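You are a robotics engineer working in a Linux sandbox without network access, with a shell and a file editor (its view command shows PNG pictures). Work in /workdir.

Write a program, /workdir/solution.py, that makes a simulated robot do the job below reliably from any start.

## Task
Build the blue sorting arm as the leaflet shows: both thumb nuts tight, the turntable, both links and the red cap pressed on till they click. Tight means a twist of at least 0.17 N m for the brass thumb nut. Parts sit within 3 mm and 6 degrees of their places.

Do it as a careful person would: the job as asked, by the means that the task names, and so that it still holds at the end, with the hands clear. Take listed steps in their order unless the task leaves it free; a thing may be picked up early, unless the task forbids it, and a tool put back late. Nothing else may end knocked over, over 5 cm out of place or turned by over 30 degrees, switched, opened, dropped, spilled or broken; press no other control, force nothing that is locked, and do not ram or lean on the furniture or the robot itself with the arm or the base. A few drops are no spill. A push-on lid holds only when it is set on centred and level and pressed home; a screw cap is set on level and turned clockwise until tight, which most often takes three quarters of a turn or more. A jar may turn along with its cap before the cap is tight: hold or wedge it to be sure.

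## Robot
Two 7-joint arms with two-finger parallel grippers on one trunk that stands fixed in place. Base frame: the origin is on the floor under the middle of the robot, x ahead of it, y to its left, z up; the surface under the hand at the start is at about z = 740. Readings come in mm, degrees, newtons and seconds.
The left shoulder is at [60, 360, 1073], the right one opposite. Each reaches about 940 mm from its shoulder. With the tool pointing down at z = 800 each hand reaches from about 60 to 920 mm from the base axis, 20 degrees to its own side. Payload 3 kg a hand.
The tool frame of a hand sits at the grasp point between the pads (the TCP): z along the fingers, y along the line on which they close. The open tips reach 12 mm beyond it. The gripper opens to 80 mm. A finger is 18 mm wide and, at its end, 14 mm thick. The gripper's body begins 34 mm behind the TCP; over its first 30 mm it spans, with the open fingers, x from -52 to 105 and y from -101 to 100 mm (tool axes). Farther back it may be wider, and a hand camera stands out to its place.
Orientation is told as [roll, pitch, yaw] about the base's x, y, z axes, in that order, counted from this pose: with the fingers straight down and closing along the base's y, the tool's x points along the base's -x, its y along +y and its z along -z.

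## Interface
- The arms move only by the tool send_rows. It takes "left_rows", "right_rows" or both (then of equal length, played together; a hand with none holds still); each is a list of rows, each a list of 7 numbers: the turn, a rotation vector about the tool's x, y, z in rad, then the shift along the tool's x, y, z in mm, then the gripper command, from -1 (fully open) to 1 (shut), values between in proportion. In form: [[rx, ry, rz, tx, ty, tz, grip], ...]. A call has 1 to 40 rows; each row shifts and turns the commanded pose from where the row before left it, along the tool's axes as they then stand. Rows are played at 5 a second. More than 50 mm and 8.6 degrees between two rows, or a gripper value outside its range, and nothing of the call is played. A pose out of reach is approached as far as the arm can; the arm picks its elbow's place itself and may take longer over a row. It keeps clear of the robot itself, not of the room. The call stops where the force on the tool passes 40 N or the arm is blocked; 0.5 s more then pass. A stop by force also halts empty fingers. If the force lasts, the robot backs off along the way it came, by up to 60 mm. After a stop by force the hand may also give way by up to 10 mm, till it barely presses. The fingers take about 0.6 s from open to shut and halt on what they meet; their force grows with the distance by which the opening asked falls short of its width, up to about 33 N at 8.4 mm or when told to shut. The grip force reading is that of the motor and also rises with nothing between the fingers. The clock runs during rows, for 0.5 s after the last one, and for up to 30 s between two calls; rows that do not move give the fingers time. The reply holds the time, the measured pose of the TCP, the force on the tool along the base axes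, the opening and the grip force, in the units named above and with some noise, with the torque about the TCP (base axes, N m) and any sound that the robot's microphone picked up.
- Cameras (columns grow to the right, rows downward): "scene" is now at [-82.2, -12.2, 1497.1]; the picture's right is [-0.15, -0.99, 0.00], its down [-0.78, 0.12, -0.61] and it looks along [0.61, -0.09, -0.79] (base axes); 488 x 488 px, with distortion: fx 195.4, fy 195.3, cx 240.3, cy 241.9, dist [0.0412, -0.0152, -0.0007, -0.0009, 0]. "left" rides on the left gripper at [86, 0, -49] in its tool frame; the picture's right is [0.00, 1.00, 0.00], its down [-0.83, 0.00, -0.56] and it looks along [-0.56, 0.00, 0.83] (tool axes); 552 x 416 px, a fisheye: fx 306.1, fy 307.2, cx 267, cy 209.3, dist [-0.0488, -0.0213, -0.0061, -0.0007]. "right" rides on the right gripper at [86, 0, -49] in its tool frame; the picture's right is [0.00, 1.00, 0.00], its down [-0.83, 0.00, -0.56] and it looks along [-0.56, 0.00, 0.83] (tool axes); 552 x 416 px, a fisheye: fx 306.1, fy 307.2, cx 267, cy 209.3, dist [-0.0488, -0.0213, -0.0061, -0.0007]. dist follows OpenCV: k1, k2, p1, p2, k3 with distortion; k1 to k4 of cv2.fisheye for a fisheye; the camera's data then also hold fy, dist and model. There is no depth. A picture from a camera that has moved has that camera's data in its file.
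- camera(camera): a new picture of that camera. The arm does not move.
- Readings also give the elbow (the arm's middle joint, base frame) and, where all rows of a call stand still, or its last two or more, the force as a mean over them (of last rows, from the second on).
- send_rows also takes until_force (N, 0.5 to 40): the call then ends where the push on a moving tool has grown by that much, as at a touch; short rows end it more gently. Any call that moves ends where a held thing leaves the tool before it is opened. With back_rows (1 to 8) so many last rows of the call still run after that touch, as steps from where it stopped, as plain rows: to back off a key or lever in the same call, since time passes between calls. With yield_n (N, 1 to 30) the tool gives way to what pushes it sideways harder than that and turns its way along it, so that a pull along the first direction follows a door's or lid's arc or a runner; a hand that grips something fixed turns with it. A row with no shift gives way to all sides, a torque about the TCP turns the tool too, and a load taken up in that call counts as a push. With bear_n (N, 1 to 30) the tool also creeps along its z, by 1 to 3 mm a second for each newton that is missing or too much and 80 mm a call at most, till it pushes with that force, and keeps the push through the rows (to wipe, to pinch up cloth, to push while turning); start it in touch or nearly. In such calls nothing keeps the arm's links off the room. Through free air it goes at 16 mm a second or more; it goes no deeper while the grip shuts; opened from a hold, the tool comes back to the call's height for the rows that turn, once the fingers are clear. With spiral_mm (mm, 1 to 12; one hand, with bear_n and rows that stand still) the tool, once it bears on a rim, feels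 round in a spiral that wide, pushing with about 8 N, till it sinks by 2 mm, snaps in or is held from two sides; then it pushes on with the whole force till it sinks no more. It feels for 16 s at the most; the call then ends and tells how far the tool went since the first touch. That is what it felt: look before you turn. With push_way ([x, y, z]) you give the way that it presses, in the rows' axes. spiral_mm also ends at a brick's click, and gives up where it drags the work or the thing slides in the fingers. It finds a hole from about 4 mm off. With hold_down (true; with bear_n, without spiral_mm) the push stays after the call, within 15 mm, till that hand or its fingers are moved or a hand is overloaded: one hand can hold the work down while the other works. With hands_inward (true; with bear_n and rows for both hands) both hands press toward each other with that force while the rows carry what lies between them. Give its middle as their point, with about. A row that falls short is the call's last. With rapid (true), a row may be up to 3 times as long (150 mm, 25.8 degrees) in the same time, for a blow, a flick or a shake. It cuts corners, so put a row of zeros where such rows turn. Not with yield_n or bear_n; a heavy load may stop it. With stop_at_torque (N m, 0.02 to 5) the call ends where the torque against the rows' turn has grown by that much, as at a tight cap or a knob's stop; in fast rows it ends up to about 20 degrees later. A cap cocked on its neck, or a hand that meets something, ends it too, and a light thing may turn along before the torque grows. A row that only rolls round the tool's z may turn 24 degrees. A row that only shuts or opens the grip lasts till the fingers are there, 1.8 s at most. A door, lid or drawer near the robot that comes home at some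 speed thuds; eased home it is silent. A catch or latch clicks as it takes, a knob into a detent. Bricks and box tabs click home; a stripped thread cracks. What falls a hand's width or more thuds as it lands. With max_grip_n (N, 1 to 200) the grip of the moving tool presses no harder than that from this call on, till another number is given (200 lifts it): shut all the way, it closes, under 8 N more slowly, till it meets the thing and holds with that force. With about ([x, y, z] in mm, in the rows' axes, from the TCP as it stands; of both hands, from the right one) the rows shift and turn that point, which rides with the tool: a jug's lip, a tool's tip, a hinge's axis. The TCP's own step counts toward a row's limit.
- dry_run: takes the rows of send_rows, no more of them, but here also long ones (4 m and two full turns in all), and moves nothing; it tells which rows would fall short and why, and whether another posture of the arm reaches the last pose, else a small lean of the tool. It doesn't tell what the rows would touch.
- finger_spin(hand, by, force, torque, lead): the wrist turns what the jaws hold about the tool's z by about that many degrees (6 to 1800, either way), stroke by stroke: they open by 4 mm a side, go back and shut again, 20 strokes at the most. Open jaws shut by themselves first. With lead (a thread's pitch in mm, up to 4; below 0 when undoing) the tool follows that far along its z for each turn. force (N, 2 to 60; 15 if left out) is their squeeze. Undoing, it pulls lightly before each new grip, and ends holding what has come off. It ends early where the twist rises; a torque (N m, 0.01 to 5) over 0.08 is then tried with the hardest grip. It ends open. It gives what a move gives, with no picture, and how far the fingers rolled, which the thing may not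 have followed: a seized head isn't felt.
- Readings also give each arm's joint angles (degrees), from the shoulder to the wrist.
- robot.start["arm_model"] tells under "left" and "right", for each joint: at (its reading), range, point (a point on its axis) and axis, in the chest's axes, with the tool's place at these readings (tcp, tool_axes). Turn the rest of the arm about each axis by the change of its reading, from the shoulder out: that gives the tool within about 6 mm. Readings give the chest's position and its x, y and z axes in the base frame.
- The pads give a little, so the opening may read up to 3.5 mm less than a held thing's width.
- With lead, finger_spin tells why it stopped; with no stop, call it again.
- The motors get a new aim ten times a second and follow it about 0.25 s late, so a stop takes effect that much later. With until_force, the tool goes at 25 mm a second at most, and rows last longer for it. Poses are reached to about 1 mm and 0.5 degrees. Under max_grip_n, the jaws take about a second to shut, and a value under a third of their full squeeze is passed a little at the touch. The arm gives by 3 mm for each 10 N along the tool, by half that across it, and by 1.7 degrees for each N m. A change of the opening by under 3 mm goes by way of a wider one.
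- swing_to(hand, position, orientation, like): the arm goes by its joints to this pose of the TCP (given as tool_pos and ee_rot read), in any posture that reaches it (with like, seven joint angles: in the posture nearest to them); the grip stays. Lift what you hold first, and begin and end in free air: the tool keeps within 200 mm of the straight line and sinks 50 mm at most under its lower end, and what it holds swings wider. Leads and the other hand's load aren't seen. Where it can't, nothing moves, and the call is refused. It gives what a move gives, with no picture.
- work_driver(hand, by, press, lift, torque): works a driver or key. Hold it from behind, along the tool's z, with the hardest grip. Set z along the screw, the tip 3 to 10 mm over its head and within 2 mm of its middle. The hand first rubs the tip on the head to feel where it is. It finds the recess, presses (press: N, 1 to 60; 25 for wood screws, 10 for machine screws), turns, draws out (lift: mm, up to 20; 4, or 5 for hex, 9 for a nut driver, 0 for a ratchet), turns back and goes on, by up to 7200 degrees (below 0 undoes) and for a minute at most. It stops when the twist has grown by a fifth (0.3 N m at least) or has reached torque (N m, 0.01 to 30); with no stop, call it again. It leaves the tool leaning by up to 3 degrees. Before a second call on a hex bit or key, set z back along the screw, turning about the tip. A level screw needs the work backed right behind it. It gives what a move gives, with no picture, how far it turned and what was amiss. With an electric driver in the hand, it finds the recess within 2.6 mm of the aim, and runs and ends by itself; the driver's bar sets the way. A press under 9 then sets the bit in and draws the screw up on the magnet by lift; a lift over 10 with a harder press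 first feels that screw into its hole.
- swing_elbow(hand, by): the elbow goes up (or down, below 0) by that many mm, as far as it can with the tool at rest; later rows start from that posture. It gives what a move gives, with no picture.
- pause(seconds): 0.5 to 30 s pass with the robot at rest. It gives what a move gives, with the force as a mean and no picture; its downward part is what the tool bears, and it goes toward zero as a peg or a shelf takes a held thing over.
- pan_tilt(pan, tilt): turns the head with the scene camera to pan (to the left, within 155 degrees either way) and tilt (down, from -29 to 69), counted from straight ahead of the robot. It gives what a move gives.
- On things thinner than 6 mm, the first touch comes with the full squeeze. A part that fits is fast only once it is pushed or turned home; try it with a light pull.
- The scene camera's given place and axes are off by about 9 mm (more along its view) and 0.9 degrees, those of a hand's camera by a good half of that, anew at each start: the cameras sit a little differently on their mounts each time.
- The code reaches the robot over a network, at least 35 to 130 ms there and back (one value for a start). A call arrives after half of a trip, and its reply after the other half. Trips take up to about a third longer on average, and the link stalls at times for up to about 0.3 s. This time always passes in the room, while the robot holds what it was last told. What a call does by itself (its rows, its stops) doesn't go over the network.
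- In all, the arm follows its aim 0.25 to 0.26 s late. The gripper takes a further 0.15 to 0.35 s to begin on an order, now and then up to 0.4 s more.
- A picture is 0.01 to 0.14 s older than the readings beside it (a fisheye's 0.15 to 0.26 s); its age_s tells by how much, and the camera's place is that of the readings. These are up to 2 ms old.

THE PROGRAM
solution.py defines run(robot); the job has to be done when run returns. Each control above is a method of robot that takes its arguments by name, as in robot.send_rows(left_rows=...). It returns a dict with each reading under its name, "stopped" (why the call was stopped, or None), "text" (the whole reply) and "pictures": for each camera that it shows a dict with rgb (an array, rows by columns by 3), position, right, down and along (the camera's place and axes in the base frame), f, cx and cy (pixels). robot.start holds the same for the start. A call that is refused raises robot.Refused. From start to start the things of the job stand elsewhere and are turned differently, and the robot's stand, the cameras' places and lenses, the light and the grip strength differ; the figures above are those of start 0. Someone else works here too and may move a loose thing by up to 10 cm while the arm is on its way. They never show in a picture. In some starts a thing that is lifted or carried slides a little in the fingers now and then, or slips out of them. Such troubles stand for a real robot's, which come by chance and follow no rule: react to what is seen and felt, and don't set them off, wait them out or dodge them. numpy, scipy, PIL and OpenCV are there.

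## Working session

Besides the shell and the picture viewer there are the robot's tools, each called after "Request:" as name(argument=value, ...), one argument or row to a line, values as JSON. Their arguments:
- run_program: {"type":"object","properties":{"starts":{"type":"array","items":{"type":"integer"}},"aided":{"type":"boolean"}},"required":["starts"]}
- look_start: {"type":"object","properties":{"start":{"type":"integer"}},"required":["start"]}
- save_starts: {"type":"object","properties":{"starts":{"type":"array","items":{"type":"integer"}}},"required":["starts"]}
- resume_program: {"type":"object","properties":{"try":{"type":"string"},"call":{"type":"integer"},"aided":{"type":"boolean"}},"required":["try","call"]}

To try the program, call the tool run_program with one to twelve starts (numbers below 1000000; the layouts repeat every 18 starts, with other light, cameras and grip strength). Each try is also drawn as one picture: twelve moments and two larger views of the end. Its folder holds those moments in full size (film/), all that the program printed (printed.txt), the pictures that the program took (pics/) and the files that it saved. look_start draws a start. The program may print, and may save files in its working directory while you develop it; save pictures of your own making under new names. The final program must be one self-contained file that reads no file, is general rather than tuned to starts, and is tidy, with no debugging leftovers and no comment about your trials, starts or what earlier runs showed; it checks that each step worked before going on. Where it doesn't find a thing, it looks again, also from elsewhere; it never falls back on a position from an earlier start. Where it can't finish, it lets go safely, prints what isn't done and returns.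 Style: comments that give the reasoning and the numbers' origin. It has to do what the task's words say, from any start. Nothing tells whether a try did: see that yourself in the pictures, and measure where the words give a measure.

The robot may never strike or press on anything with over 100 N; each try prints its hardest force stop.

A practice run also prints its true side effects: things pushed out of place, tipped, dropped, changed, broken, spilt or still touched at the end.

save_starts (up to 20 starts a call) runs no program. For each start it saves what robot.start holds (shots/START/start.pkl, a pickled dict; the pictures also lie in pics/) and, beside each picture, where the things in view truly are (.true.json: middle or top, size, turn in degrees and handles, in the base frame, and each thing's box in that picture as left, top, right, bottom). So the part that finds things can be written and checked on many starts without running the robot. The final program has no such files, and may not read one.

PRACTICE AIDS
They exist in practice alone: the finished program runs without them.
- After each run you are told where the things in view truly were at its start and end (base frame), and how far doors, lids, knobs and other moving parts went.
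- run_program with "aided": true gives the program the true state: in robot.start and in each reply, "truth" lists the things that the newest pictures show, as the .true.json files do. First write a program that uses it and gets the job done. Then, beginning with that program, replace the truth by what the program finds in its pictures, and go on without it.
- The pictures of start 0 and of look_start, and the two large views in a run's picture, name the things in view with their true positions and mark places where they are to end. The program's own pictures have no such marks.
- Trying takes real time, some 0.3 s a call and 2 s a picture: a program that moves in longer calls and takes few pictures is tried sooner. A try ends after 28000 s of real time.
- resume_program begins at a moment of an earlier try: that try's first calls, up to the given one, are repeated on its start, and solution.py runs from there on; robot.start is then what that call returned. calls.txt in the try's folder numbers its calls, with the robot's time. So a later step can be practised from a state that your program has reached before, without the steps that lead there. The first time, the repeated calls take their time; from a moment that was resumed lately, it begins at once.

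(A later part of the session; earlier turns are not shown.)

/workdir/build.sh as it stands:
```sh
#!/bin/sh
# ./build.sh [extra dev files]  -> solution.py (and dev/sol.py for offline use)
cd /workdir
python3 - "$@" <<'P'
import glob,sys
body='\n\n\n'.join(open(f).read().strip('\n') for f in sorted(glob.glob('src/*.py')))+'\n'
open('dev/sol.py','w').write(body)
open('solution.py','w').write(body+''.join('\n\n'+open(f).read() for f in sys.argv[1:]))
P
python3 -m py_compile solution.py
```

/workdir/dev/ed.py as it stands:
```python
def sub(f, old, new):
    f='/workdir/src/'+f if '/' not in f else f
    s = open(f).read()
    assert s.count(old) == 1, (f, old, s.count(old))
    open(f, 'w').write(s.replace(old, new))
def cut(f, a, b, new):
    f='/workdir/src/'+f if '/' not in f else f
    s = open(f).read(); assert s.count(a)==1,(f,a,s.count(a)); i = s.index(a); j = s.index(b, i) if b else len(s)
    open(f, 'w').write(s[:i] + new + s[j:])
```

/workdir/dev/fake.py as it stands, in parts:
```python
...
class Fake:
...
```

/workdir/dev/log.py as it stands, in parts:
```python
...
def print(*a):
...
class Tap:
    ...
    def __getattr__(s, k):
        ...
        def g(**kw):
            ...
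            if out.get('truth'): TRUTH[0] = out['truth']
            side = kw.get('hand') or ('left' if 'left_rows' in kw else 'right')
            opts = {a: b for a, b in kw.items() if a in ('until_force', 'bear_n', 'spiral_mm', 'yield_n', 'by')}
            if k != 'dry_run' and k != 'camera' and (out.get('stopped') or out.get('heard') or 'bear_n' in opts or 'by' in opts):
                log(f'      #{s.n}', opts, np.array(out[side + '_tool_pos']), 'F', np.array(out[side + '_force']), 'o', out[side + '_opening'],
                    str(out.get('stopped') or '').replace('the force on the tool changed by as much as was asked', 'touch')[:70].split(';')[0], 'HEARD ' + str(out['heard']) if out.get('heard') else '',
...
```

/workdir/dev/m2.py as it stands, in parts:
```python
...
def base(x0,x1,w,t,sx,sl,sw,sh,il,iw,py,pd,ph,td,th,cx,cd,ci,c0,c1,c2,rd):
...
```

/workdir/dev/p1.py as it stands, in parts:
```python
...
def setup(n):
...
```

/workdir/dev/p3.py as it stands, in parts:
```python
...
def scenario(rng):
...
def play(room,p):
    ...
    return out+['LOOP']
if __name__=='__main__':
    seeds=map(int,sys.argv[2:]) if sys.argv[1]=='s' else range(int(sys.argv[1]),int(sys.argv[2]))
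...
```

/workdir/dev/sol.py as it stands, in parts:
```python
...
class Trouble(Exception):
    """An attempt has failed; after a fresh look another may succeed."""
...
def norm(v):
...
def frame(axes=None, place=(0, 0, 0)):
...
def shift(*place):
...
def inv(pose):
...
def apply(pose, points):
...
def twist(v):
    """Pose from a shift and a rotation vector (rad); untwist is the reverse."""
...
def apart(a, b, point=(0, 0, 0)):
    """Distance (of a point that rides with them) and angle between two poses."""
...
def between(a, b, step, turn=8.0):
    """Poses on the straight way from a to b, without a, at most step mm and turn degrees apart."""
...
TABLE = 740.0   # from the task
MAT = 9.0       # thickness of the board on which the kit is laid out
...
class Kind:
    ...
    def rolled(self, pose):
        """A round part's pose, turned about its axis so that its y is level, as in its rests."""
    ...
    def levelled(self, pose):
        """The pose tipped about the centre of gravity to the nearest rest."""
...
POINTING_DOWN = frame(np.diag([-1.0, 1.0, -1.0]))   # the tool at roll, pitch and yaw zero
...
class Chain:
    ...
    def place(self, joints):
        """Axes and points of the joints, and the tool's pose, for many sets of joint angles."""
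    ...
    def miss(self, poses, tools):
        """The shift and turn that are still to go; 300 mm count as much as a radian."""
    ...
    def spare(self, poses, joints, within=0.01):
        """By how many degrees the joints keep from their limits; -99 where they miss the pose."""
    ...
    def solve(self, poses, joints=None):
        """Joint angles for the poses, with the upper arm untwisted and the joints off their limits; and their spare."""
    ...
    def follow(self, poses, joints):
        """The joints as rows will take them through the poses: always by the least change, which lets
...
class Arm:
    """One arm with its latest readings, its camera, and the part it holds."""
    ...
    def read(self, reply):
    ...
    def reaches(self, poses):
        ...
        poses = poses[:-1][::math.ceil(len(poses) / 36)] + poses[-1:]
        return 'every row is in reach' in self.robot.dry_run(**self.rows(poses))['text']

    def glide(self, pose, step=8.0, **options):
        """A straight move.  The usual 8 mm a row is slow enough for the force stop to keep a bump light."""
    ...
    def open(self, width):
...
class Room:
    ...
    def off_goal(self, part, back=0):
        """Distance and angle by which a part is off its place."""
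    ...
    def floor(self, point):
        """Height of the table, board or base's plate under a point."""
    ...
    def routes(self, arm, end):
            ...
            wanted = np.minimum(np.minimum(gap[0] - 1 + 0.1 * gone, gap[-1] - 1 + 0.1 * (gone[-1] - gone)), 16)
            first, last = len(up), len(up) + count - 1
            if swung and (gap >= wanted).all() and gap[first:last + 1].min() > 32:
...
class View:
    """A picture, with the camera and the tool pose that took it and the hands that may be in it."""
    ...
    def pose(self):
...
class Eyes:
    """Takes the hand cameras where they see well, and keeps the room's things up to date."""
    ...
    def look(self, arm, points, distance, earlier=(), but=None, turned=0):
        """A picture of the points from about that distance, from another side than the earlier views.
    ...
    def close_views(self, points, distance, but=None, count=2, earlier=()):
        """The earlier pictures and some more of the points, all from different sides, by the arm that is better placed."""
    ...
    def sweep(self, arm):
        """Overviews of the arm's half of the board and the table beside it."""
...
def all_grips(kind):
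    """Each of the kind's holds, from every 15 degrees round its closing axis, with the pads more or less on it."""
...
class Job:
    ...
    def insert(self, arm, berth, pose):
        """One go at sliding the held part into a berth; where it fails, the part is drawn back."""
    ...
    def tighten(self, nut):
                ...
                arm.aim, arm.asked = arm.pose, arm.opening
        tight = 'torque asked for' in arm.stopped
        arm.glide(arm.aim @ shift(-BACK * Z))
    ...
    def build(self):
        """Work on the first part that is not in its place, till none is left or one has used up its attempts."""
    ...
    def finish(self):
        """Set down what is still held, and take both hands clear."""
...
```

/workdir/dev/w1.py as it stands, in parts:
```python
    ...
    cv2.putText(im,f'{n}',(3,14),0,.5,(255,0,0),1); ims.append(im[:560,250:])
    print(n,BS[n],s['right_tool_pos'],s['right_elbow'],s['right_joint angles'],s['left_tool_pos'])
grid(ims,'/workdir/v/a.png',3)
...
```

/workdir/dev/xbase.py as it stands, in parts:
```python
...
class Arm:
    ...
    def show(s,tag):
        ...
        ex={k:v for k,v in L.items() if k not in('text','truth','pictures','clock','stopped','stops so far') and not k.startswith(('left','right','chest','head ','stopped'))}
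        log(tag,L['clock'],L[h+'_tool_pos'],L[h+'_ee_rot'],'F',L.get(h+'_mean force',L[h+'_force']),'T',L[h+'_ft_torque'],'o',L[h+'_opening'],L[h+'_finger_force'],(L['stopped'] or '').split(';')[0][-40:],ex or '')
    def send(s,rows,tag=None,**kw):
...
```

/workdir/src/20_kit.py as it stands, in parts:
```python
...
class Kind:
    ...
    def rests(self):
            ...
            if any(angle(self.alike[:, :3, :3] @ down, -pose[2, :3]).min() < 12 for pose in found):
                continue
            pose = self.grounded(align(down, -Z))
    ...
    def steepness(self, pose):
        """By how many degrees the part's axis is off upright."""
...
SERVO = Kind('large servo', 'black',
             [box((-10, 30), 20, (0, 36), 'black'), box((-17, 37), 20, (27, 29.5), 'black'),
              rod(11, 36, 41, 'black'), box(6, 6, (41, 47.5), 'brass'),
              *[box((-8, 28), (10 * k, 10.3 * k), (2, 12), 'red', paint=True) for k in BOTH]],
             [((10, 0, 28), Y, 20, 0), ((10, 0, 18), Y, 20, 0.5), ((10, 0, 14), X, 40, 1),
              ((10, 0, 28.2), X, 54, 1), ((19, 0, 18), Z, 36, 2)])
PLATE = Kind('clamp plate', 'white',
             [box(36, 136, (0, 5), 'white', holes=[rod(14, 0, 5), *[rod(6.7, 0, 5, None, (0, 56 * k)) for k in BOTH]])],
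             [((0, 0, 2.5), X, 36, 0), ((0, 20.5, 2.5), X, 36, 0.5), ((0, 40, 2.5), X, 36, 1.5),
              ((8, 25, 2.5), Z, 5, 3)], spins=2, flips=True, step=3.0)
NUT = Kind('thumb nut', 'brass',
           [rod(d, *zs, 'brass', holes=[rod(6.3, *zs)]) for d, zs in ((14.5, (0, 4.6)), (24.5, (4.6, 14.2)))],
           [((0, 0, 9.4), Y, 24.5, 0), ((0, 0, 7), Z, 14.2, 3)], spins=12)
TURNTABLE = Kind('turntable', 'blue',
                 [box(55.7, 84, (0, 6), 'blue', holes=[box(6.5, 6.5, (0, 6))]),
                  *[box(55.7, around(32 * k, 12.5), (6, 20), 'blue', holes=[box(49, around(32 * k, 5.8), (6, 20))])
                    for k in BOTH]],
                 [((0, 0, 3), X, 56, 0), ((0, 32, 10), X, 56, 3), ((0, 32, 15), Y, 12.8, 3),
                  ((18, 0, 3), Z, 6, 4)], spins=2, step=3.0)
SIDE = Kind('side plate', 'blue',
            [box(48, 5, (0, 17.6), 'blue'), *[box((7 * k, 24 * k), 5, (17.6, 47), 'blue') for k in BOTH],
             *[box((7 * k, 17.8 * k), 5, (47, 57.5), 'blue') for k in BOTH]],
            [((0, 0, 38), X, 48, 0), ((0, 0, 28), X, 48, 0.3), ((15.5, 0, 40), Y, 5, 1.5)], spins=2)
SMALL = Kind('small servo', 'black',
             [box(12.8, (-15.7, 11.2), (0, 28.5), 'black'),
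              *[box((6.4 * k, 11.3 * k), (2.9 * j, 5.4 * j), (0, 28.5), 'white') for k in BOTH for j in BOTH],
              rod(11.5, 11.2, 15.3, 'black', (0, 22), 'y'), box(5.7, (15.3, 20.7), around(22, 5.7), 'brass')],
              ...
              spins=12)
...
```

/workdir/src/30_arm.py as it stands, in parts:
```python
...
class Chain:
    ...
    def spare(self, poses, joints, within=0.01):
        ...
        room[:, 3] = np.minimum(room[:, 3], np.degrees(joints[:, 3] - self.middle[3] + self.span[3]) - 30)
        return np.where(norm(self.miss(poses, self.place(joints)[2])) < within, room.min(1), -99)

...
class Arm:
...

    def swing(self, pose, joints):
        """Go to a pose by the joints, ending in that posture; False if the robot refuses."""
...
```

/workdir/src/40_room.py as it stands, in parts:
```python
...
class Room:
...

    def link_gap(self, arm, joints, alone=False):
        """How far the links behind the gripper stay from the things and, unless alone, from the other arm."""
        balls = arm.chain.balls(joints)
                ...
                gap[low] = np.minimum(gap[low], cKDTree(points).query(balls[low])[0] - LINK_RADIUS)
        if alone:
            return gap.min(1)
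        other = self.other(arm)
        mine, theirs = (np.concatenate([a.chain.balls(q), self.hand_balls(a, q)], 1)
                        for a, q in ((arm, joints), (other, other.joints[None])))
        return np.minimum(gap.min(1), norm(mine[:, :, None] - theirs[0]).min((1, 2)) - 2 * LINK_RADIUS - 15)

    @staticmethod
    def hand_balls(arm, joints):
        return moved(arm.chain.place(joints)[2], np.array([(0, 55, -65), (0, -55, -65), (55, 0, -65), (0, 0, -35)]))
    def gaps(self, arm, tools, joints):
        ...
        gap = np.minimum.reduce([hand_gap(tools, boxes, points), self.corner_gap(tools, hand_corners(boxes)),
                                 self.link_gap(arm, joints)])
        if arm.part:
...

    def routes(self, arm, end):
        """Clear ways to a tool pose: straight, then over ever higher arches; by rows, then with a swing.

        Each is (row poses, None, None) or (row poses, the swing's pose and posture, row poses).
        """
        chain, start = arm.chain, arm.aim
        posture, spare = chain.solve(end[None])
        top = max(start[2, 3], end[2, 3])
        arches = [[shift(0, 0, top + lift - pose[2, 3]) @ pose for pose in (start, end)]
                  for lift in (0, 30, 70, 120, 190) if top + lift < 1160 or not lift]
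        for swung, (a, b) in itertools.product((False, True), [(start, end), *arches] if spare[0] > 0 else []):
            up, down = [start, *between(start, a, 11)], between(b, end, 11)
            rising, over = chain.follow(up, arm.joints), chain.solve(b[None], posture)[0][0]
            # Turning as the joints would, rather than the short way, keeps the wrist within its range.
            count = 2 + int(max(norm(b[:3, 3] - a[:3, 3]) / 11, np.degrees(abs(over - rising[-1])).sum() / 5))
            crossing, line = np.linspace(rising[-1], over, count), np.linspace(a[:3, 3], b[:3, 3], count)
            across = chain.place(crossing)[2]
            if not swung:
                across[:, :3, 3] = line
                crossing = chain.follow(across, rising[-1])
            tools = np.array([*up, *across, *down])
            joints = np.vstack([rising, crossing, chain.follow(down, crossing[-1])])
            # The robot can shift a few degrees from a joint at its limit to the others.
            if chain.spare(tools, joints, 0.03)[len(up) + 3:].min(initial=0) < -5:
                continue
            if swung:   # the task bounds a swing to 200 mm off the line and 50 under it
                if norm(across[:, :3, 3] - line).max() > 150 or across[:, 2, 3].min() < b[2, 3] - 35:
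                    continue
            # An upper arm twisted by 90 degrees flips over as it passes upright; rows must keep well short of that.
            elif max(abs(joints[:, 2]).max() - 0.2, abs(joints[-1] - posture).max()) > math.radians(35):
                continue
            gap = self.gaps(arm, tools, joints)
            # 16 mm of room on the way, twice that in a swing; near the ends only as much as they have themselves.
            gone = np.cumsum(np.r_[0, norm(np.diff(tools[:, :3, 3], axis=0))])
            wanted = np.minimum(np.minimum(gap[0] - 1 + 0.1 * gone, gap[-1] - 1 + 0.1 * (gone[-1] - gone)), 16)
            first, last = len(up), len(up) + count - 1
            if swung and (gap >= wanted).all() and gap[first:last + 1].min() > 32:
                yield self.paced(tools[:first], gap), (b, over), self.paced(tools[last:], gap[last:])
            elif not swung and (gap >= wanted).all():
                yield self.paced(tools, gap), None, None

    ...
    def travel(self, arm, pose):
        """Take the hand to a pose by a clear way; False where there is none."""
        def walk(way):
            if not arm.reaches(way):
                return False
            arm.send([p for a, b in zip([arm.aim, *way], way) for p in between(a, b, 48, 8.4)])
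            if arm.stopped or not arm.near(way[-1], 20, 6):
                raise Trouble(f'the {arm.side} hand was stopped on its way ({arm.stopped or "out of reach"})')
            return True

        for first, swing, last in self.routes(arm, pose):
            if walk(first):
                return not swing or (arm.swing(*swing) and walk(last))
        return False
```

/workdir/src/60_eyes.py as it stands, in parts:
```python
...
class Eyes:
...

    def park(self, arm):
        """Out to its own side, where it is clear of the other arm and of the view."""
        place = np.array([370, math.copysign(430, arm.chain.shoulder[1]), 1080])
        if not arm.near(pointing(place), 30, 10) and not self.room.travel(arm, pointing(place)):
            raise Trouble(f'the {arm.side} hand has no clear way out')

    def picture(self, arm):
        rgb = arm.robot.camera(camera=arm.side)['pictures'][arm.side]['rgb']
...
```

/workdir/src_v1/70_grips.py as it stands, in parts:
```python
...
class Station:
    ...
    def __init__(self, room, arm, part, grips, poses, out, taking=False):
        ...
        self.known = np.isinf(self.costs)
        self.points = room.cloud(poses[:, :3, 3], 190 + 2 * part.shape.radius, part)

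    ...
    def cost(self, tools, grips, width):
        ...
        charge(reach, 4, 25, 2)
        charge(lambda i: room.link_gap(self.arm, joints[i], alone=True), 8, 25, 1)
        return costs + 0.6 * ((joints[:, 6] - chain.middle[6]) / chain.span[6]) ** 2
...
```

```bash
cd /workdir
cat > dev/mock.py <<'P'
"""kinematic mock: runs the whole job with perfect vision. python3 mock.py N.."""
from p1 import *
import sol,traceback
np.set_printoptions(suppress=True,linewidth=200,precision=0)
class Refused(Exception): pass
class Mock:
    Refused=Refused
    def __init__(s,n):
        s.start=Fake(n).start; s.arms={k:Arm(s,k) for k in('left','right')}; s.t=0; s.swings=0; s.calls=0; s.grip=None; s.q3=0; s.heard=None; s.spins=0
    def reply(s,stopped=None):
        s.calls+=1; r=dict(stopped=stopped,heard=s.heard,text='')
        for k,a in s.arms.items():
            r.update({k+'_tool_pos':a.pose[:3,3],k+'_ee_rot':Rotation.from_matrix((a.pose@POINTING_DOWN)[:3,:3]).as_euler('xyz',degrees=True),k+'_joint angles':np.degrees(a.joints),k+'_force':[0,0,0],k+'_ft_torque':[0,0,0],k+'_opening':a.opening})
        return r
    def path(s,kw):
        k='left' if 'left_rows' in kw else 'right'; a=s.arms[k]; rows=np.array(kw[k+'_rows']); assert len(rows)<=40
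        P=[a.pose]
        for r in rows: P+=between(P[-1],P[-1]@twist(np.r_[r[3:6],r[:3]]),15,4)
        q=a.joints; Q=[]; c=a.chain
        for p in P:
            for _ in range(2): q=np.clip(c.follow([p],q)[0],c.middle-c.span,c.middle+c.span)
            Q.append(q)
        Q=np.array(Q)
        return a,rows,np.array(P),Q,norm(c.miss(np.array(P),c.place(Q)[2])).max()<.03
    def dry_run(s,**kw): s.calls+=1; return dict(text='every row is in reach' if s.path(kw)[4] else 'no')
    def send_rows(s,**kw):
        a,rows,P,Q,ok=s.path(kw); assert norm(rows[:,3:6]).max()<=50 and np.degrees(norm(rows[:,:3])).max()<=8.6
        if not ok: print('      OUT OF REACH',traceback.extract_stack()[-5].name,np.degrees(Q[-1]))
        a.pose,a.joints=P[-1],Q[-1]; s.q3=max(s.q3,np.degrees(abs(Q[:,2]).max())); s.t+=.5+.2*len(rows)
        a.opening=max((1-rows[-1,6])*40,s.grip-.5 if s.grip and rows[-1,6]>.99 else 0)
        s.heard='snap' if 'press' in [f.name for f in traceback.extract_stack()] else None
        return s.reply()
    def swing_to(s,hand,position,orientation,like):
        a=s.arms[hand]; a.pose=frame(Rotation.from_euler('xyz',orientation,degrees=True).as_matrix(),position)@POINTING_DOWN
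        s.t+=.6+abs(like-np.degrees(a.joints)).max()/40; a.joints=np.radians(like); s.swings+=1; return s.reply()
    def finger_spin(s,**kw): s.spins+=1; return s.reply('torque asked for' if s.spins%3==0 else None)
def job_for(n,room0):
    r=Mock(n); job=Job(r); room=job.room
    for a,b in zip((room.base,room.board,room.racks,room.leaflet,*room.parts),(room0.base,room0.board,room0.racks,room0.leaflet,*room0.parts)):
        a.pose=b.pose; a.fitted=getattr(b,'fitted',False)
    return r,job
Eyes.picture=lambda s,arm: (setattr(arm.robot,'pics',getattr(arm.robot,'pics',0)+1),View(np.full((40,200,3),100,np.uint8),arm.camera,arm.pose,[]))[1]
sol.fit=lambda *a,**k:None; sol.refine=lambda *a,**k:.8; sol.agreement=lambda *a,**k:(.8,500)
def measure(s,p):
    s.close_views(p.marks,130+p.shape.radius,p)
    if not hasattr(p,'seen'): p.seen=1
    elif p.bottom<TABLE+MAT+25 and s.room.off_goal(p)[0]>10 and not(p.rack is not None and apart(p.pose,s.room.board.pose@p.rack)[0]<3):
        p.pose=p.kind.levelled(p.pose); p.pose=p.kind.rolled(shift(0,0,s.room.floor(p.middle)-p.bottom)@p.pose)
    return True
Eyes.measure=measure
_take=Job.take
def take(s,arm,p,tool,pose,w): arm.robot.grip=w; _take(s,arm,p,tool,pose,w)
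Job.take=take
def lower(s,arm,pose): arm.glide(pose@inv(arm.hold))
Job.lower=lower
def succeeds(what,action,*a):
    try: action(*a)
    except Trouble as e: print('   ',what,e); return False
    return True
sol.succeeds=succeeds
if __name__=='__main__':
  for n in map(int,sys.argv[1:]):
    r,job=job_for(n,setup(n)); t0=time.time(); e=job.eyes
    for arm in job.room.arms[::-1]:
        e.sweep(arm); own=[]
        while len(own)<4 and (v:=e.look(arm,job.room.base.marks+Z,200,own,job.room.base,60)): own.append(v)
        if len(own)<4: print('    calib views',len(own))
    job.build(); job.finish()
    print('layout',n,'left',[p.name for p in job.room.parts if not p.fitted],'t %.0f calls %d pics %d swings %d q3 %.0f cpu %.0f'%(r.t,r.calls,r.pics,r.swings,r.q3,time.time()-t0),flush=True)
P
cd dev; export OMP_NUM_THREADS=1 OPENBLAS_NUM_THREADS=1; (timeout 560 python3 mock.py 0 1 2 3 4 5 6 7 8 > /tmp/a.txt 2>&1 &  timeout 560 python3 mock.py 9 10 11 12 13 14 15 16 17 > /tmp/b.txt 2>&1; wait); cat /tmp/a.txt /tmp/b.txt | uniq -c | cut -c1-200 | tail -70
```

```text
      1     electromagnet the right hand has no clear way there
      1 layout 0 left [] t 734 calls 462 pics 118 swings 5 q3 44 cpu 26
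      1 layout 1 left [] t 716 calls 458 pics 116 swings 3 q3 44 cpu 23
      6     electromagnet the left hand has no clear way there
      1 layout 2 left [] t 751 calls 489 pics 131 swings 2 q3 42 cpu 36
     12     electromagnet the left hand has no clear way there
      1 layout 3 left ['electromagnet', 'wooden head', 'forearm', 'red cap'] t 951 calls 601 pics 150 swings 3 q3 46 cpu 48
      1     electromagnet the left hand has no clear way there
      1 layout 4 left [] t 739 calls 465 pics 121 swings 4 q3 39 cpu 26
     11     large servo the right hand has no clear way out
      3     clearing the hands the right hand has no clear way out
      1 layout 5 left ['large servo', 'clamp plate', 'left thumb nut', 'right thumb nut', 'turntable', 'right side plate', 'left side plate', 'right small servo', 'left small servo', 'bridge', 'right 
     12     forearm the right hand has no clear way there
      3     setting down the right hand has no clear way there
      1 layout 6 left ['forearm', 'red cap'] t 615 calls 396 pics 119 swings 1 q3 47 cpu 29
      1     bridge the left hand has no clear way there
      1 layout 7 left [] t 796 calls 506 pics 129 swings 5 q3 42 cpu 34
     12     red cap the right hand has no clear way there
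      3     setting down the right hand has no clear way there
      3     clearing the hands the right hand has no clear way out
      1 layout 8 left ['red cap'] t 656 calls 421 pics 125 swings 3 q3 43 cpu 33
      1 layout 9 left [] t 715 calls 447 pics 116 swings 4 q3 36 cpu 32
      1     red cap the right hand has no clear way there
      9     red cap the left hand has no clear way there
      1 layout 10 left ['red cap'] t 811 calls 506 pics 136 swings 2 q3 41 cpu 60
      1     right side plate the right hand has no clear way out
      1 layout 11 left [] t 733 calls 459 pics 118 swings 3 q3 40 cpu 25
      1     red cap the left hand has no clear way there
     11     red cap the left hand has no clear way out
      3     clearing the hands the left hand has no clear way out
      1 layout 12 left ['red cap'] t 697 calls 451 pics 113 swings 5 q3 38 cpu 28
      1 layout 13 left [] t 687 calls 439 pics 116 swings 1 q3 40 cpu 25
      1     large servo the right hand has no clear way there
     12     left thumb nut the left hand has no clear way there
      3     setting down the left hand has no clear way there
      3     clearing the hands the left hand has no clear way out
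      1 layout 14 left ['left thumb nut', 'right thumb nut', 'turntable', 'right side plate', 'left side plate', 'right small servo', 'left small servo', 'bridge', 'right link', 'left link', 'electrom
      1     bridge the left hand has no clear way there
      1 layout 15 left [] t 709 calls 458 pics 121 swings 3 q3 41 cpu 26
      1     clamp plate the right hand has no clear way there
      1     red cap the left hand has no clear way there
      1     red cap the right hand has no clear way there
      8     red cap the left hand has no clear way there
      1 layout 16 left ['red cap'] t 952 calls 616 pics 165 swings 4 q3 38 cpu 51
      1     turntable the left hand has no clear way there
      1 layout 17 left [] t 705 calls 450 pics 118 swings 2 q3 44 cpu 24
```

```bash
cd /workdir/dev && cat > mock2.py <<'P'
from mock import *
import inspect,textwrap
src=textwrap.dedent(inspect.getsource(Room.routes))
parts=src.split('continue'); src=''.join(p+("WHY.append((swung,round(a[2,3]),%r,np.degrees(joints[chain.spare(tools,joints,.03)[3:].argmin()+3]).round(),round(np.degrees(abs(joints[:,2]).max())),round(np.degrees(abs(joints[-1]-posture).max())))); continue"%n if n else '') for p,n in zip(parts,('limit','bound','twist','')))
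src=src.replace("        first, last =","        WHY.append((swung,round(a[2,3]),'gap',(gap-wanted).min().round(),int((gap-wanted).argmin()),len(up),count,len(gap),gap[len(up):len(up)+count].min().round()))\n        first, last =")
sol.WHY=[]; exec(src,sol.__dict__); Room.routes=sol.routes
_t=Room.travel; N=[0]
def travel(s,arm,pose):
    sol.WHY.clear(); ok=_t(s,arm,pose); who=traceback.extract_stack()[-2].name
    if not ok and who in('go','park'):
        print(who,arm.side,'from',arm.pose[:3,3],np.degrees(arm.joints),'to',pose[:3,3],np.degrees(arm.chain.solve(pose[None])[0][0]))
        for w in sol.WHY: print('      ',*w)
        raise SystemExit
    return ok
Room.travel=travel
for n in map(int,sys.argv[1:]):
    try:
        r,job=job_for(n,setup(n)); e=job.eyes
        for arm in job.room.arms[::-1]:
            e.sweep(arm); own=[]
            while len(own)<4 and (v:=e.look(arm,job.room.base.marks+Z,200,own,job.room.base,60)): own.append(v)
        job.build()
    except SystemExit: print('layout',n,next(p.name for p in job.room.parts if not p.fitted))
P
export OMP_NUM_THREADS=1 OPENBLAS_NUM_THREADS=1; (python3 mock2.py 5 14 3 6 > /tmp/a.txt 2>&1 &  python3 mock2.py 8 12 17 11 > /tmp/b.txt 2>&1; wait); cat /tmp/a.txt /tmp/b.txt | sed 's/  */ /g' | cut -c1-170
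```

```text
park right from [539. 195. 811.] [ 74. 51. -23. 93. -81. 33. -47.] to [ 370. -430. 1080.] [-15. -43. 2. 156. 2. 67. -14.]
 False 811 twist [ 43. -47. -36. 156. -34. 71. 14.] 38 48
 False 1080 twist [ 34. -54. -37. 154. -31. 76. 15.] 38 47
 False 1110 twist [ 33. -55. -38. 154. -32. 77. 16.] 38 48
 False 1150 twist [ 33. -56. -39. 154. -32. 77. 17.] 39 49
 True 811 bound [-15. -43. 2. 156. 1. 67. -14.] 23 1
 True 1080 bound [-15. -43. 2. 156. 1. 67. -14.] 23 1
 True 1110 bound [-15. -43. 2. 156. 1. 67. -14.] 23 1
 True 1150 bound [-15. -43. 2. 156. 1. 67. -14.] 23 1
layout 5 large servo
go right from [ 370. -430. 1080.] [-30. -45. 15. 156. 11. 68. -23.] to [488. 227. 828.] [ 52. 49. 2. 82. -2. 50. -29.]
 False 1080 twist [-18. -42. 22. 159. 19. 62. -25.] 48 32
 False 1080 twist [-28. -45. 16. 156. 12. 69. -23.] 52 36
 False 1110 twist [-29. -46. 15. 152. 11. 73. -23.] 54 37
 False 1150 twist [ 29. 44. 48. 54. -31. 93. -18.] 56 39
 True 1080 bound [-28. -43. 15. 155. 11. 68. -23.] 15 1
 True 1080 bound [-28. -43. 15. 154. 11. 69. -23.] 15 1
 True 1110 bound [-30. -46. 14. 152. 11. 73. -23.] 15 1
 True 1150 bound [ 53. 36. 2. 54. -1. 89. -30.] 15 1
layout 14 large servo
go left from [ 332. -293. 822.] [ 58. 47. 12. 87. -12. 47. -38.] to [460. 5. 877.] [ 39. 15. 3. 130. -1. 34. -48.]
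 False 822 gap -11.0 31 2 31 34 5.0
 False 877 gap -11.0 36 7 31 39 5.0
 False 907 gap -11.0 9 9 31 43 5.0
 False 947 gap -39.0 13 13 31 51 -23.0
 False 997 gap -62.0 17 17 31 59 -46.0
 False 1067 gap -91.0 24 24 31 73 -75.0
 True 822 bound [ 40. 15. 2. 130. -1. 34. -48.] 12 1
 True 877 gap -13.0 35 7 31 39 3.0
 True 907 gap -11.0 8 9 31 43 5.0
 True 947 gap -39.0 12 13 31 51 -23.0
 True 997 gap -62.0 16 17 31 59 -46.0
 True 1067 gap -91.0 23 24 31 73 -75.0
layout 3 electromagnet
go right from [ 639. -319. 811.] [ 9. 30. -6. 119. 15. 32. 73.] to [570. 5. 934.] [ 38. 18. -2. 123. -50. 21. -101.]
 False 811 gap -18.0 50 2 61 64 -2.0
 False 934 gap -13.0 54 13 62 76 3.0
 False 964 gap -0.0 1 15 62 80 31.0
 False 1004 gap -0.0 1 19 63 89 65.0
 False 1054 gap -0.0 1 24 64 99 99.0
 False 1124 gap -0.0 1 30 66 114 99.0
 True 811 bound [ 10. 30. -5. 119. 14. 32. 70.] 6 1
 True 934 gap -16.0 56 13 62 76 0.0
 True 964 gap -0.0 1 15 62 80 22.0
 True 1004 gap -0.0 1 19 63 89 57.0
 True 1054 gap -0.0 1 24 64 99 95.0
 True 1124 gap -0.0 1 30 66 114 99.0
layout 6 forearm
go right from [440. -14. 813.] [ 16. 24. 20. 137. -61. 13. -107.] to [513. -45. 916.] [ 31. 19. 2. 116. 9. 59. 27.]
 False 813 gap -22.0 35 2 64 67 -6.0
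 False 916 gap -2.0 1 11 70 82 16.0
 False 946 gap -2.0 1 14 72 89 38.0
 False 986 gap -2.0 1 17 72 96 59.0
 False 1036 gap -2.0 1 22 71 104 83.0
 False 1106 twist [ -0. 2. 42. 143. -17. 23. -143.] 48 39
 True 813 bound [ 16. 24. 20. 136. -60. 14. -105.] 20 1
 True 916 gap -5.0 65 11 70 82 11.0
 True 946 gap -2.0 1 14 72 89 34.0
 True 986 gap -2.0 1 17 72 96 59.0
 True 1036 gap -2.0 1 22 71 104 85.0
 True 1106 gap -2.0 1 28 71 117 99.0
layout 8 red cap
go left from [ 391. -299. 803.] [ 49. 56. 20. 76. -21. 52. -81.] to [ 510. -145. 914.] [46. 32. 2. 97. -1. 51. 49.]
 False 803 gap -6.0 34 2 45 48 10.0
 False 914 gap -23.0 12 12 44 57 -7.0
 False 944 gap -46.0 14 14 44 61 -30.0
 False 984 gap -69.0 18 18 45 70 -53.0
 False 1034 gap -86.0 22 23 45 79 -70.0
 False 1104 gap -104.0 26 29 47 94 -82.0
 True 803 bound [ 49. 55. 20. 77. -21. 52. -78.] 20 1
 True 914 gap -23.0 11 12 44 57 -7.0
 True 944 gap -46.0 13 14 44 61 -30.0
 True 984 gap -68.0 17 18 45 70 -52.0
 True 1034 gap -86.0 22 23 45 79 -70.0
 True 1104 gap -104.0 26 29 47 94 -82.0
layout 12 red cap
go left from [ 370. 430. 1080.] [-26. -44. 12. 156. 9. 68. -21.] to [ 446. -211. 819.] [ 58. 41. -1. 100. -24. 33. -12.]
 False 1080 twist [-13. -41. 25. 160. 16. 58. -19.] 59 42
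 False 1080 twist [-22. -45. 15. 156. 11. 68. -21.] 61 40
 False 1110 twist [-22. -46. 15. 152. 10. 73. -21.] 63 41
 False 1150 twist [-26. -45. 11. 152. 8. 73. -21.] 65 42
 True 1080 bound [-25. -43. 12. 155. 9. 67. -21.] 12 0
 True 1080 gap 9.0 61 2 60 86 25.0
 True 1110 gap 8.0 64 4 60 91 25.0
 True 1150 bound [-26. -45. 11. 152. 8. 73. -21.] 12 0
layout 17 turntable
park right from [637. 151. 859.] [ 51. 47. -10. 89. -42. 26. 81.] to [ 370. -430. 1080.] [-13. -43. 0. 156. 0. 67. -13.]
 False 859 twist [ 31. -43. -28. 156. -25. 65. 23.] 33 39
 False 1080 twist [ 24. -51. -32. 155. -26. 73. 11.] 32 37
 False 1110 twist [ 25. -51. -33. 155. -26. 74. 11.] 33 38
 False 1150 twist [ 26. -52. -34. 155. -27. 74. 12.] 34 39
 True 859 bound [-13. -43. 0. 156. 0. 67. -13.] 10 0
 True 1080 bound [-13. -43. 0. 156. 0. 67. -13.] 10 0
 True 1110 bound [-13. -43. 0. 156. 0. 67. -13.] 10 0
 True 1150 bound [-13. -43. 0. 156. 0. 67. -13.] 10 0
layout 11 right side plate
```

```bash
cd /workdir && python3 - <<'P'
import sys; sys.path.insert(0,'dev')
from ed import *
f='40_room.py'
cut(f,'    def routes(self, arm, end):','    @staticmethod\n    def paced','''    def routes(self, arm, end):
        """Clear ways to a tool pose: straight, then over ever higher arches; by rows, then with swings.

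        Each is (poses for rows, postures to swing through, poses for more rows).
        """
        chain, start = arm.chain, arm.aim
        posture, spare = chain.solve(end[None])
        top = max(start[2, 3], end[2, 3])
        arches = [[shift(0, 0, top + lift - pose[2, 3]) @ pose for pose in (start, end)]
                  for lift in (0, 30, 70, 120, 190) if top + lift < 1160 or not lift]
        for swung, (a, b) in itertools.product((False, True), [(start, end), *arches] if spare[0] > 0 else []):
            up, down = [start, *between(start, a, 11)], between(b, end, 11)
            rising, over = chain.follow(up, arm.joints), chain.solve(b[None], posture)[0][0]
            # Turning as the joints would, rather than the short way, keeps the wrist within its range.
            count = 2 + int(max(norm(b[:3, 3] - a[:3, 3]) / 11, np.degrees(abs(over - rising[-1])).sum() / 5))
            crossing = np.linspace(rising[-1], over, count)
            across = chain.place(crossing)[2]
            if not swung:
                across[:, :3, 3] = np.linspace(a[:3, 3], b[:3, 3], count)
                crossing = chain.follow(across, rising[-1])
            tools = np.array([*up, *across, *down])
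            joints = np.vstack([rising, crossing, chain.follow(down, crossing[-1])])
            # The robot can shift a few degrees from a joint at its limit to the others.
            if chain.spare(tools, joints, 0.03)[len(up) + 3:].min(initial=0) < -5:
                continue
            # An upper arm twisted by 90 degrees flips over as it passes upright; rows must keep well short of that.
            if not swung and (abs(joints[:, 2]).max() > math.radians(48) or abs(joints[-1] - posture).max() > math.radians(38)):
                continue
            gap = self.gaps(arm, tools, joints)
            # 16 mm of room on the way, twice that in a swing; near its ends rather less than they have themselves.
            gone = np.cumsum(np.r_[0, norm(np.diff(tools[:, :3, 3], axis=0))])
            wanted = np.minimum(*(min(own - 1, 0.6 * own) + 0.1 * np.maximum(far - 15, 0)
                                  for own, far in ((gap[0], gone), (gap[-1], gone[-1] - gone))))
            first, last = len(up), len(up) + count - 1
            if (gap < np.minimum(wanted, 16)).any() or (swung and gap[first:last + 1].min() < 32):
                continue
            if swung:   # in pieces, since a long swing would stray farther from the straight line than the robot allows
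                pieces = 1 + int(abs(over - rising[-1])[:6].max() / math.radians(50))
                yield (self.paced(tools[:first], gap), np.linspace(rising[-1], over, pieces + 1)[1:],
                       self.paced(tools[last:], gap[last:]))
            else:
                yield self.paced(tools, gap), [], []

''')
cut(f,'        def walk(way):',None,'''        def walk(way):
            if not arm.reaches(way):
                return False
            arm.send([p for a, b in zip([arm.aim, *way], way) for p in between(a, b, 48, 8.4)])
            if arm.stopped or not arm.near(way[-1], 20, 6):
                raise Trouble(f'the {arm.side} hand was stopped on its way ({arm.stopped or "out of reach"})')
            return True

        for first, postures, last in self.routes(arm, pose):
            if walk(first):
                return not last or (all(arm.swing(joints) for joints in postures) and walk(last))
        return False
''')
sub(f,'''    def link_gap(self, arm, joints, alone=False):
        """How far the links behind the gripper stay from the things and, unless alone, from the other arm."""''','''    def parking(self, arm):
        """Where an idle hand waits: beside the board, as far out as the wall allows, clear of the other arm and the view."""
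        side = np.sign(arm.chain.shoulder[1])
        out = 430 if self.board.pose is None else np.clip(500 + side * self.board.pose[1, 3], 400, 600)
        return shift(370, side * out, 1080) @ POINTING_DOWN

    def link_gap(self, arm, joints, other_joints):
        """How far the links behind the gripper stay from the things, and the whole arm from the other one."""''')
sub(f,'''        if alone:
            return gap.min(1)
        other = self.other(arm)
''','')
sub(f,"(other, other.joints[None])","(self.other(arm), other_joints[None])")
sub(f,"self.link_gap(arm, joints)])","self.link_gap(arm, joints, self.other(arm).joints)])")
f='30_arm.py'
cut(f,'    def swing(self, pose, joints):','        try:','''    def swing(self, joints):
        """Go to a posture by the joints; False if the robot refuses."""
        pose = self.chain.place(joints[None])[2][0]
        turn = Rotation.from_matrix((pose @ POINTING_DOWN)[:3, :3]).as_euler('xyz', degrees=True)
''')
f='60_eyes.py'
cut(f,'    def park(self, arm):','    def picture','''    def park(self, arm):
        parking = self.room.parking(arm)
        if not arm.near(parking, 30, 10) and not self.room.travel(arm, parking):
            raise Trouble(f'the {arm.side} hand has no clear way out')

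''')
f='70_grips.py'
sub(f,"        self.points = room.cloud(poses","        self.parked = room.other(arm).chain.solve(room.parking(room.other(arm))[None])[0][0]\n        self.points = room.cloud(poses")
sub(f,"joints[i], alone=True)","joints[i], self.parked)")
P
./build.sh; cd dev; export OMP_NUM_THREADS=1 OPENBLAS_NUM_THREADS=1; (timeout 560 python3 mock.py 0 1 2 3 4 5 6 7 8 > /tmp/a.txt 2>&1 &  timeout 560 python3 mock.py 9 10 11 12 13 14 15 16 17 > /tmp/b.txt 2>&1; wait); cat /tmp/a.txt /tmp/b.txt | uniq -c | cut -c1-200 | tail -70
```

```text
      1 layout 0 left [] t 744 calls 463 pics 116 swings 10 q3 48 cpu 27
      1 layout 1 left [] t 727 calls 461 pics 116 swings 6 q3 44 cpu 25
      1 layout 2 left [] t 686 calls 446 pics 116 swings 6 q3 47 cpu 25
      1 layout 3 left [] t 718 calls 474 pics 116 swings 17 q3 51 cpu 27
      1 layout 4 left [] t 727 calls 457 pics 116 swings 10 q3 44 cpu 23
      1 layout 5 left [] t 702 calls 451 pics 120 swings 2 q3 46 cpu 21
      1 layout 6 left [] t 712 calls 438 pics 116 swings 2 q3 48 cpu 23
      1 layout 7 left [] t 784 calls 491 pics 124 swings 9 q3 45 cpu 36
      1 layout 8 left [] t 688 calls 447 pics 116 swings 8 q3 43 cpu 25
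      1     left link the right hand has no clear way out
      1 layout 9 left [] t 714 calls 453 pics 118 swings 5 q3 43 cpu 34
      1     red cap the right hand has no clear way there
      1 layout 10 left [] t 772 calls 483 pics 126 swings 3 q3 39 cpu 35
      1 layout 11 left [] t 756 calls 468 pics 116 swings 9 q3 40 cpu 25
      1 layout 12 left [] t 739 calls 469 pics 116 swings 9 q3 39 cpu 27
      1 layout 13 left [] t 705 calls 449 pics 116 swings 6 q3 46 cpu 21
      1     right link the right hand has no clear way out
      1 layout 14 left [] t 710 calls 447 pics 118 swings 4 q3 49 cpu 25
      1 layout 15 left [] t 667 calls 435 pics 116 swings 4 q3 42 cpu 24
      1 layout 16 left [] t 789 calls 500 pics 124 swings 15 q3 104 cpu 39
      1 layout 17 left [] t 701 calls 461 pics 116 swings 11 q3 48 cpu 25
```

```bash
cd /workdir/dev && python3 - <<'P'
s=open('mock2.py').read()
s=s.replace("('limit','bound','twist','')","('limit','twist','gap','')")
a=s.index('src=src.replace("        first'); b=s.index('\n',a)
s=s[:a]+s[b+1:]
s=s.replace("round(np.degrees(abs(joints[-1]-posture).max()))))","round(np.degrees(abs(joints[-1]-posture).max())),%s))").replace("continue\"%n if","continue\"%(n,'(gap-np.minimum(wanted,16)).min().round(),int((gap-np.minimum(wanted,16)).argmin()),first,last,len(gap),gap[first:last+1].min().round()' if n=='gap' else '0') if")
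s=s.replace("        job.build()\n","        job.build(); print('done',n)\n")
s=s.replace("Room.travel=travel","""Room.travel=travel
_sr=Mock.send_rows
def sr(s,**kw):
    q=s.q3; out=_sr(s,**kw)
    if s.q3>max(q,60): print('TWIST',round(s.q3),[f.name for f in traceback.extract_stack()][-7:],out['left_joint angles'],out['right_joint angles'])
    return out
Mock.send_rows=sr""")
open('mock2.py','w').write(s)
P
export OMP_NUM_THREADS=1 OPENBLAS_NUM_THREADS=1; (python3 mock2.py 9 14 > /tmp/a.txt 2>&1 &  python3 mock2.py 10 16 > /tmp/b.txt 2>&1; wait); cat /tmp/a.txt /tmp/b.txt | sed 's/  */ /g' | cut -c1-200
```

```text
park right from [746. 57. 885.] [ 46. 61. -21. 56. 1. 60. 76.] to [ 370. -595. 1080.] [-37. -28. -0. 146. -0. 63. -37.]
 False 885 twist [ 47. 58. -22. 60. 1. 59. 75.] 46 53 0
 False 1080 limit [-39. 108. -7. -93. 24. 162. -9.] 22 238 0
 False 1110 twist [ 39. 68. -21. 13. 3. 95. 72.] 50 58 0
 False 1150 limit [-51. 108. -9. -92. 29. 162. -21.] 22 237 0
 True 885 gap [ 45. 60. -21. 57. 1. 61. 74.] 21 0 16.0 15 2 83 85 32.0
 True 1080 limit [ 38. 68. -21. 12. 2. 95. 72.] 22 0 0
 True 1110 limit [ 39. 68. -21. 13. 3. 95. 72.] 22 0 0
layout 9 left link
park right from [745. 55. 885.] [ 42. 59. -13. 57. -8. 60. 79.] to [ 370. -545. 1080.] [-33. -34. 2. 150. 1. 64. -32.]
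 False 885 twist [ 14. -36. -31. 150. -20. 62. 3.] 36 42 0
 False 1080 twist [ 39. 60. -13. 26. -6. 89. 73.] 40 47 0
 False 1110 limit [-41. 108. -5. -96. 22. 167. -17.] 18 246 0
 False 1150 limit [ 37. 70. -14. 6. -4. 99. 71.] 46 55 0
 True 885 gap [ 41. 58. -13. 58. -7. 60. 78.] 13 1 7.0 4 2 82 84 23.0
 True 1080 limit [ 39. 60. -13. 26. -6. 89. 73.] 13 1 0
 True 1150 limit [ 37. 70. -14. 6. -4. 99. 71.] 16 1 0
layout 14 right link
go right from [ 828. -126. 822.] [ 36. 61. -26. 72. 25. 35. 7.] to [ 828. -173. 810.] [ 13. 67. 2. 50. -2. 63. -166.]
 False 822 gap [ 10. 68. 6. 50. -7. 63. -164.] 26 4 -15.0 56 2 64 66 -10.0
 False 822 gap [ 10. 68. 6. 50. -7. 63. -164.] 26 4 -12.0 57 2 63 66 -7.0
 False 852 gap [ 11. 68. 5. 50. -6. 63. -164.] 27 3 -9.0 59 4 66 71 -1.0
 False 892 gap [ 12. 67. 4. 50. -4. 63. -165.] 28 2 -8.0 74 8 71 80 14.0
 False 942 gap [ 13. 58. 2. 48. -2. 74. -166.] 30 0 -8.0 84 12 76 90 31.0
 False 1012 gap [ 14. 60. -2. 34. 1. 86. -167.] 31 4 -7.0 103 19 88 108 55.0
 True 822 gap [ 13. 67. 1. 50. -1. 63. -166.] 26 1 -12.0 54 2 64 66 -7.0
 True 822 gap [ 13. 67. 1. 50. -1. 63. -166.] 26 1 -11.0 55 2 63 66 -5.0
 True 852 gap [ 13. 67. 1. 50. -1. 63. -166.] 27 1 -12.0 41 4 66 71 -1.0
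 True 892 gap [ 13. 67. 1. 50. -1. 63. -166.] 28 1 -8.0 74 8 71 80 13.0
 True 942 gap [ 13. 58. 1. 48. -1. 74. -166.] 30 1 -8.0 84 12 76 90 31.0
 True 1012 gap [ 13. 60. 1. 34. -1. 86. -166.] 31 1 -7.0 103 19 88 108 56.0
layout 10 red cap
TWIST 99 ['go', 'travel', 'travel', 'walk', 'send', 'play', 'sr'] [ -46. -69. 99. 137. -98. 6. -180.] [-29. -39. 5. 153. 4. 66. -27.]
TWIST 102 ['put', 'insert', 'seat', 'glide', 'send', 'play', 'sr'] [ -48. -70. 102. 136. -98. 7. -178.] [-29. -39. 5. 153. 4. 66. -27.]
TWIST 104 ['put', 'insert', 'seat', 'glide', 'send', 'play', 'sr'] [ -48. -71. 104. 135. -98. 8. -176.] [-29. -39. 5. 153. 4. 66. -27.]
done 16
```

```bash
cd /workdir && python3 - <<'P'
import sys; sys.path.insert(0,'dev')
from ed import *
f='40_room.py'
sub(f,'''        top = max(start[2, 3], end[2, 3])
        arches = [[shift(0, 0, top + lift - pose[2, 3]) @ pose for pose in (start, end)]
                  for lift in (0, 30, 70, 120, 190) if top + lift < 1160 or not lift]
''','''        low, top = sorted((start[2, 3], end[2, 3]))
        heights = [low + lift for lift in (50, 110) if low + lift < top - 30] + [top]
        heights += [top + lift for lift in (30, 70, 120, 190) if top + lift < 1160]
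        arches = [[shift(0, 0, max(height - pose[2, 3], 0)) @ pose for pose in (start, end)] for height in heights]
''')
f='30_arm.py'
sub(f,"        return np.where(norm(self.miss(poses, self.place","        room[:, 2] = 75 - np.degrees(abs(joints[:, 2]))   # twisted farther, the elbow sticks out sideways\n        return np.where(norm(self.miss(poses, self.place")
P
./build.sh; cd dev; export OMP_NUM_THREADS=1 OPENBLAS_NUM_THREADS=1; (timeout 560 python3 mock.py 0 1 2 3 4 5 6 7 8 > /tmp/a.txt 2>&1 &  timeout 560 python3 mock.py 9 10 11 12 13 14 15 16 17 > /tmp/b.txt 2>&1; wait); cat /tmp/a.txt /tmp/b.txt | uniq -c | cut -c1-200 | tail -70
```

```text
      1 layout 0 left [] t 737 calls 467 pics 116 swings 12 q3 48 cpu 22
      1 layout 1 left [] t 727 calls 461 pics 116 swings 6 q3 44 cpu 20
      1 layout 2 left [] t 687 calls 446 pics 116 swings 6 q3 47 cpu 22
      1 layout 3 left [] t 714 calls 454 pics 116 swings 7 q3 41 cpu 28
      1 layout 4 left [] t 718 calls 450 pics 116 swings 7 q3 44 cpu 26
      1 layout 5 left [] t 703 calls 451 pics 120 swings 2 q3 46 cpu 28
      1 layout 6 left [] t 712 calls 438 pics 116 swings 2 q3 48 cpu 26
      1 layout 7 left [] t 783 calls 493 pics 124 swings 10 q3 45 cpu 37
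      1 layout 8 left [] t 689 calls 447 pics 116 swings 8 q3 43 cpu 24
      1 layout 9 left [] t 707 calls 452 pics 116 swings 7 q3 43 cpu 28
      1     red cap the right hand has no clear way there
      1 layout 10 left [] t 772 calls 483 pics 126 swings 3 q3 39 cpu 27
      1 layout 11 left [] t 760 calls 468 pics 116 swings 9 q3 40 cpu 26
      1 layout 12 left [] t 738 calls 469 pics 116 swings 9 q3 38 cpu 28
      1 layout 13 left [] t 704 calls 449 pics 116 swings 6 q3 46 cpu 25
      1 layout 14 left [] t 696 calls 445 pics 116 swings 6 q3 49 cpu 29
      1 layout 15 left [] t 673 calls 436 pics 116 swings 5 q3 42 cpu 28
      1 layout 16 left ['red cap'] t 999 calls 630 pics 156 swings 8 q3 44 cpu 79
      1 layout 17 left [] t 699 calls 461 pics 116 swings 11 q3 48 cpu 18
```

```bash
cd /workdir/dev && export OMP_NUM_THREADS=1 OPENBLAS_NUM_THREADS=1; cat > /tmp/t.py <<'P'
import sys; sys.path.insert(0,'/workdir/dev')
from p3 import *
import cProfile,pstats
for k in (SERVO,PLATE,NUT,TURNTABLE,SIDE,SMALL,BRIDGE,LINK,MAGNET,HEAD,FOREARM,CAP):
    out=[]
    for rest in k.rests:
        c=apply(rest,k.shape.corners); h=apply(rest,k.centre)[2]
        out.append('%.0f:%s'%(k.steepness(rest),[round(math.degrees(math.atan((c[c[:,2]<.5]@t).max()/h))) for t in (X,-X,Y,-Y)]))
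    print(k.name,len(all_grips(k).costs),len(k.alike),*out)
n,room,p,r=scenario(np.random.default_rng(116))
pr=cProfile.Profile(); pr.enable(); print(play(room,p)); pr.disable()
pstats.Stats(pr).sort_stats('cumtime').print_stats(16)
P
python3 /tmp/t.py | cut -c1-200 | grep -v '^$'
```

```text
large servo 11704 1 0:[46, 46, 27, 27] 75:[30, 30, 23, 23] 75:[30, 29, 22, 22] 90:[70, 70, 63, 59] 90:[70, 70, 59, 63] 128:[17, 28, 20, 20] 157:[37, 27, 23, 23]
clamp plate 9408 4 0:[82, 82, 88, 88] 90:[8, 8, 75, 75]
thumb nut 4704 12 0:[41, 41, 41, 41] 90:[25, 17, 15, 15] 180:[65, 65, 65, 65]
turntable 9408 2 0:[76, 76, 80, 80] 90:[14, 25, 56, 56] 180:[65, 65, 71, 71]
side plate 7056 2 0:[44, 44, 6, 6] 90:[46, 43, 6, 6] 90:[84, 84, 84, 86]
small servo 11760 1 0:[38, 38, 40, 45] 64:[20, 20, 38, 23] 90:[24, 24, 45, 44] 90:[52, 51, 30, 21] 90:[51, 52, 30, 21] 180:[39, 39, 42, 46]
bridge 9408 2 0:[81, 81, 84, 84] 148:[55, 11, 71, 71] 180:[21, 21, 49, 49]
link 18816 1 90:[72, 72, 86, 86] 90:[77, 79, 18, 18] 90:[79, 77, 18, 18] 90:[72, 72, 86, 86]
electromagnet 7040 12 0:[36, 36, 36, 36] 90:[33, 54, 15, 15]
wooden head 7056 8 0:[41, 41, 41, 41] 90:[45, 45, 49, 49]
forearm 7056 1 25:[80, 52, 62, 62] 158:[86, 82, 66, 66]
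red cap 4704 12 0:[51, 51, 51, 51] 90:[39, 39, 15, 15] 180:[51, 51, 51, 51]
['stop90', 'stop90', 'stop90', 'stop90', 'stop90', 'LOOP']
         5557255 function calls (5555950 primitive calls) in 16.564 seconds
   Ordered by: cumulative time
   List reduced from 249 to 16 due to restriction <16>
   ncalls  tottime  percall  cumtime  percall filename:lineno(function)
        1    0.000    0.000   16.564   16.564 /workdir/dev/p3.py:20(play)
        5    0.000    0.000   16.451    3.290 /workdir/dev/sol.py:1899(next_carry)
       20    0.011    0.001   16.450    0.822 /workdir/dev/sol.py:1884(carry)
      907    3.727    0.004   14.938    0.016 /workdir/dev/sol.py:1732(__init__)
      867    0.008    0.000   14.208    0.016 /workdir/dev/sol.py:1822(station)
      997    0.229    0.000    5.115    0.005 /workdir/dev/sol.py:605(solve)
    20217    0.375    0.000    4.550    0.000 /workdir/dev/sol.py:588(toward)
   140093    4.427    0.000    4.427    0.000 {method 'reduce' of 'numpy.ufunc' objects}
    15513    0.012    0.000    3.096    0.000 {method 'min' of 'numpy.ndarray' objects}
     1492    0.295    0.000    2.086    0.001 /workdir/dev/sol.py:42(angle)
    21214    0.437    0.000    1.613    0.000 /workdir/dev/sol.py:583(miss)
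    21339    1.440    0.000    1.560    0.000 /workdir/dev/sol.py:570(place)
      867    0.064    0.000    1.453    0.002 /workdir/dev/sol.py:1793(best_grip)
      942    1.182    0.001    1.424    0.002 /workdir/dev/sol.py:816(cloud)
     3579    0.282    0.000    1.232    0.000 /workdir/dev/sol.py:37(unit)
```

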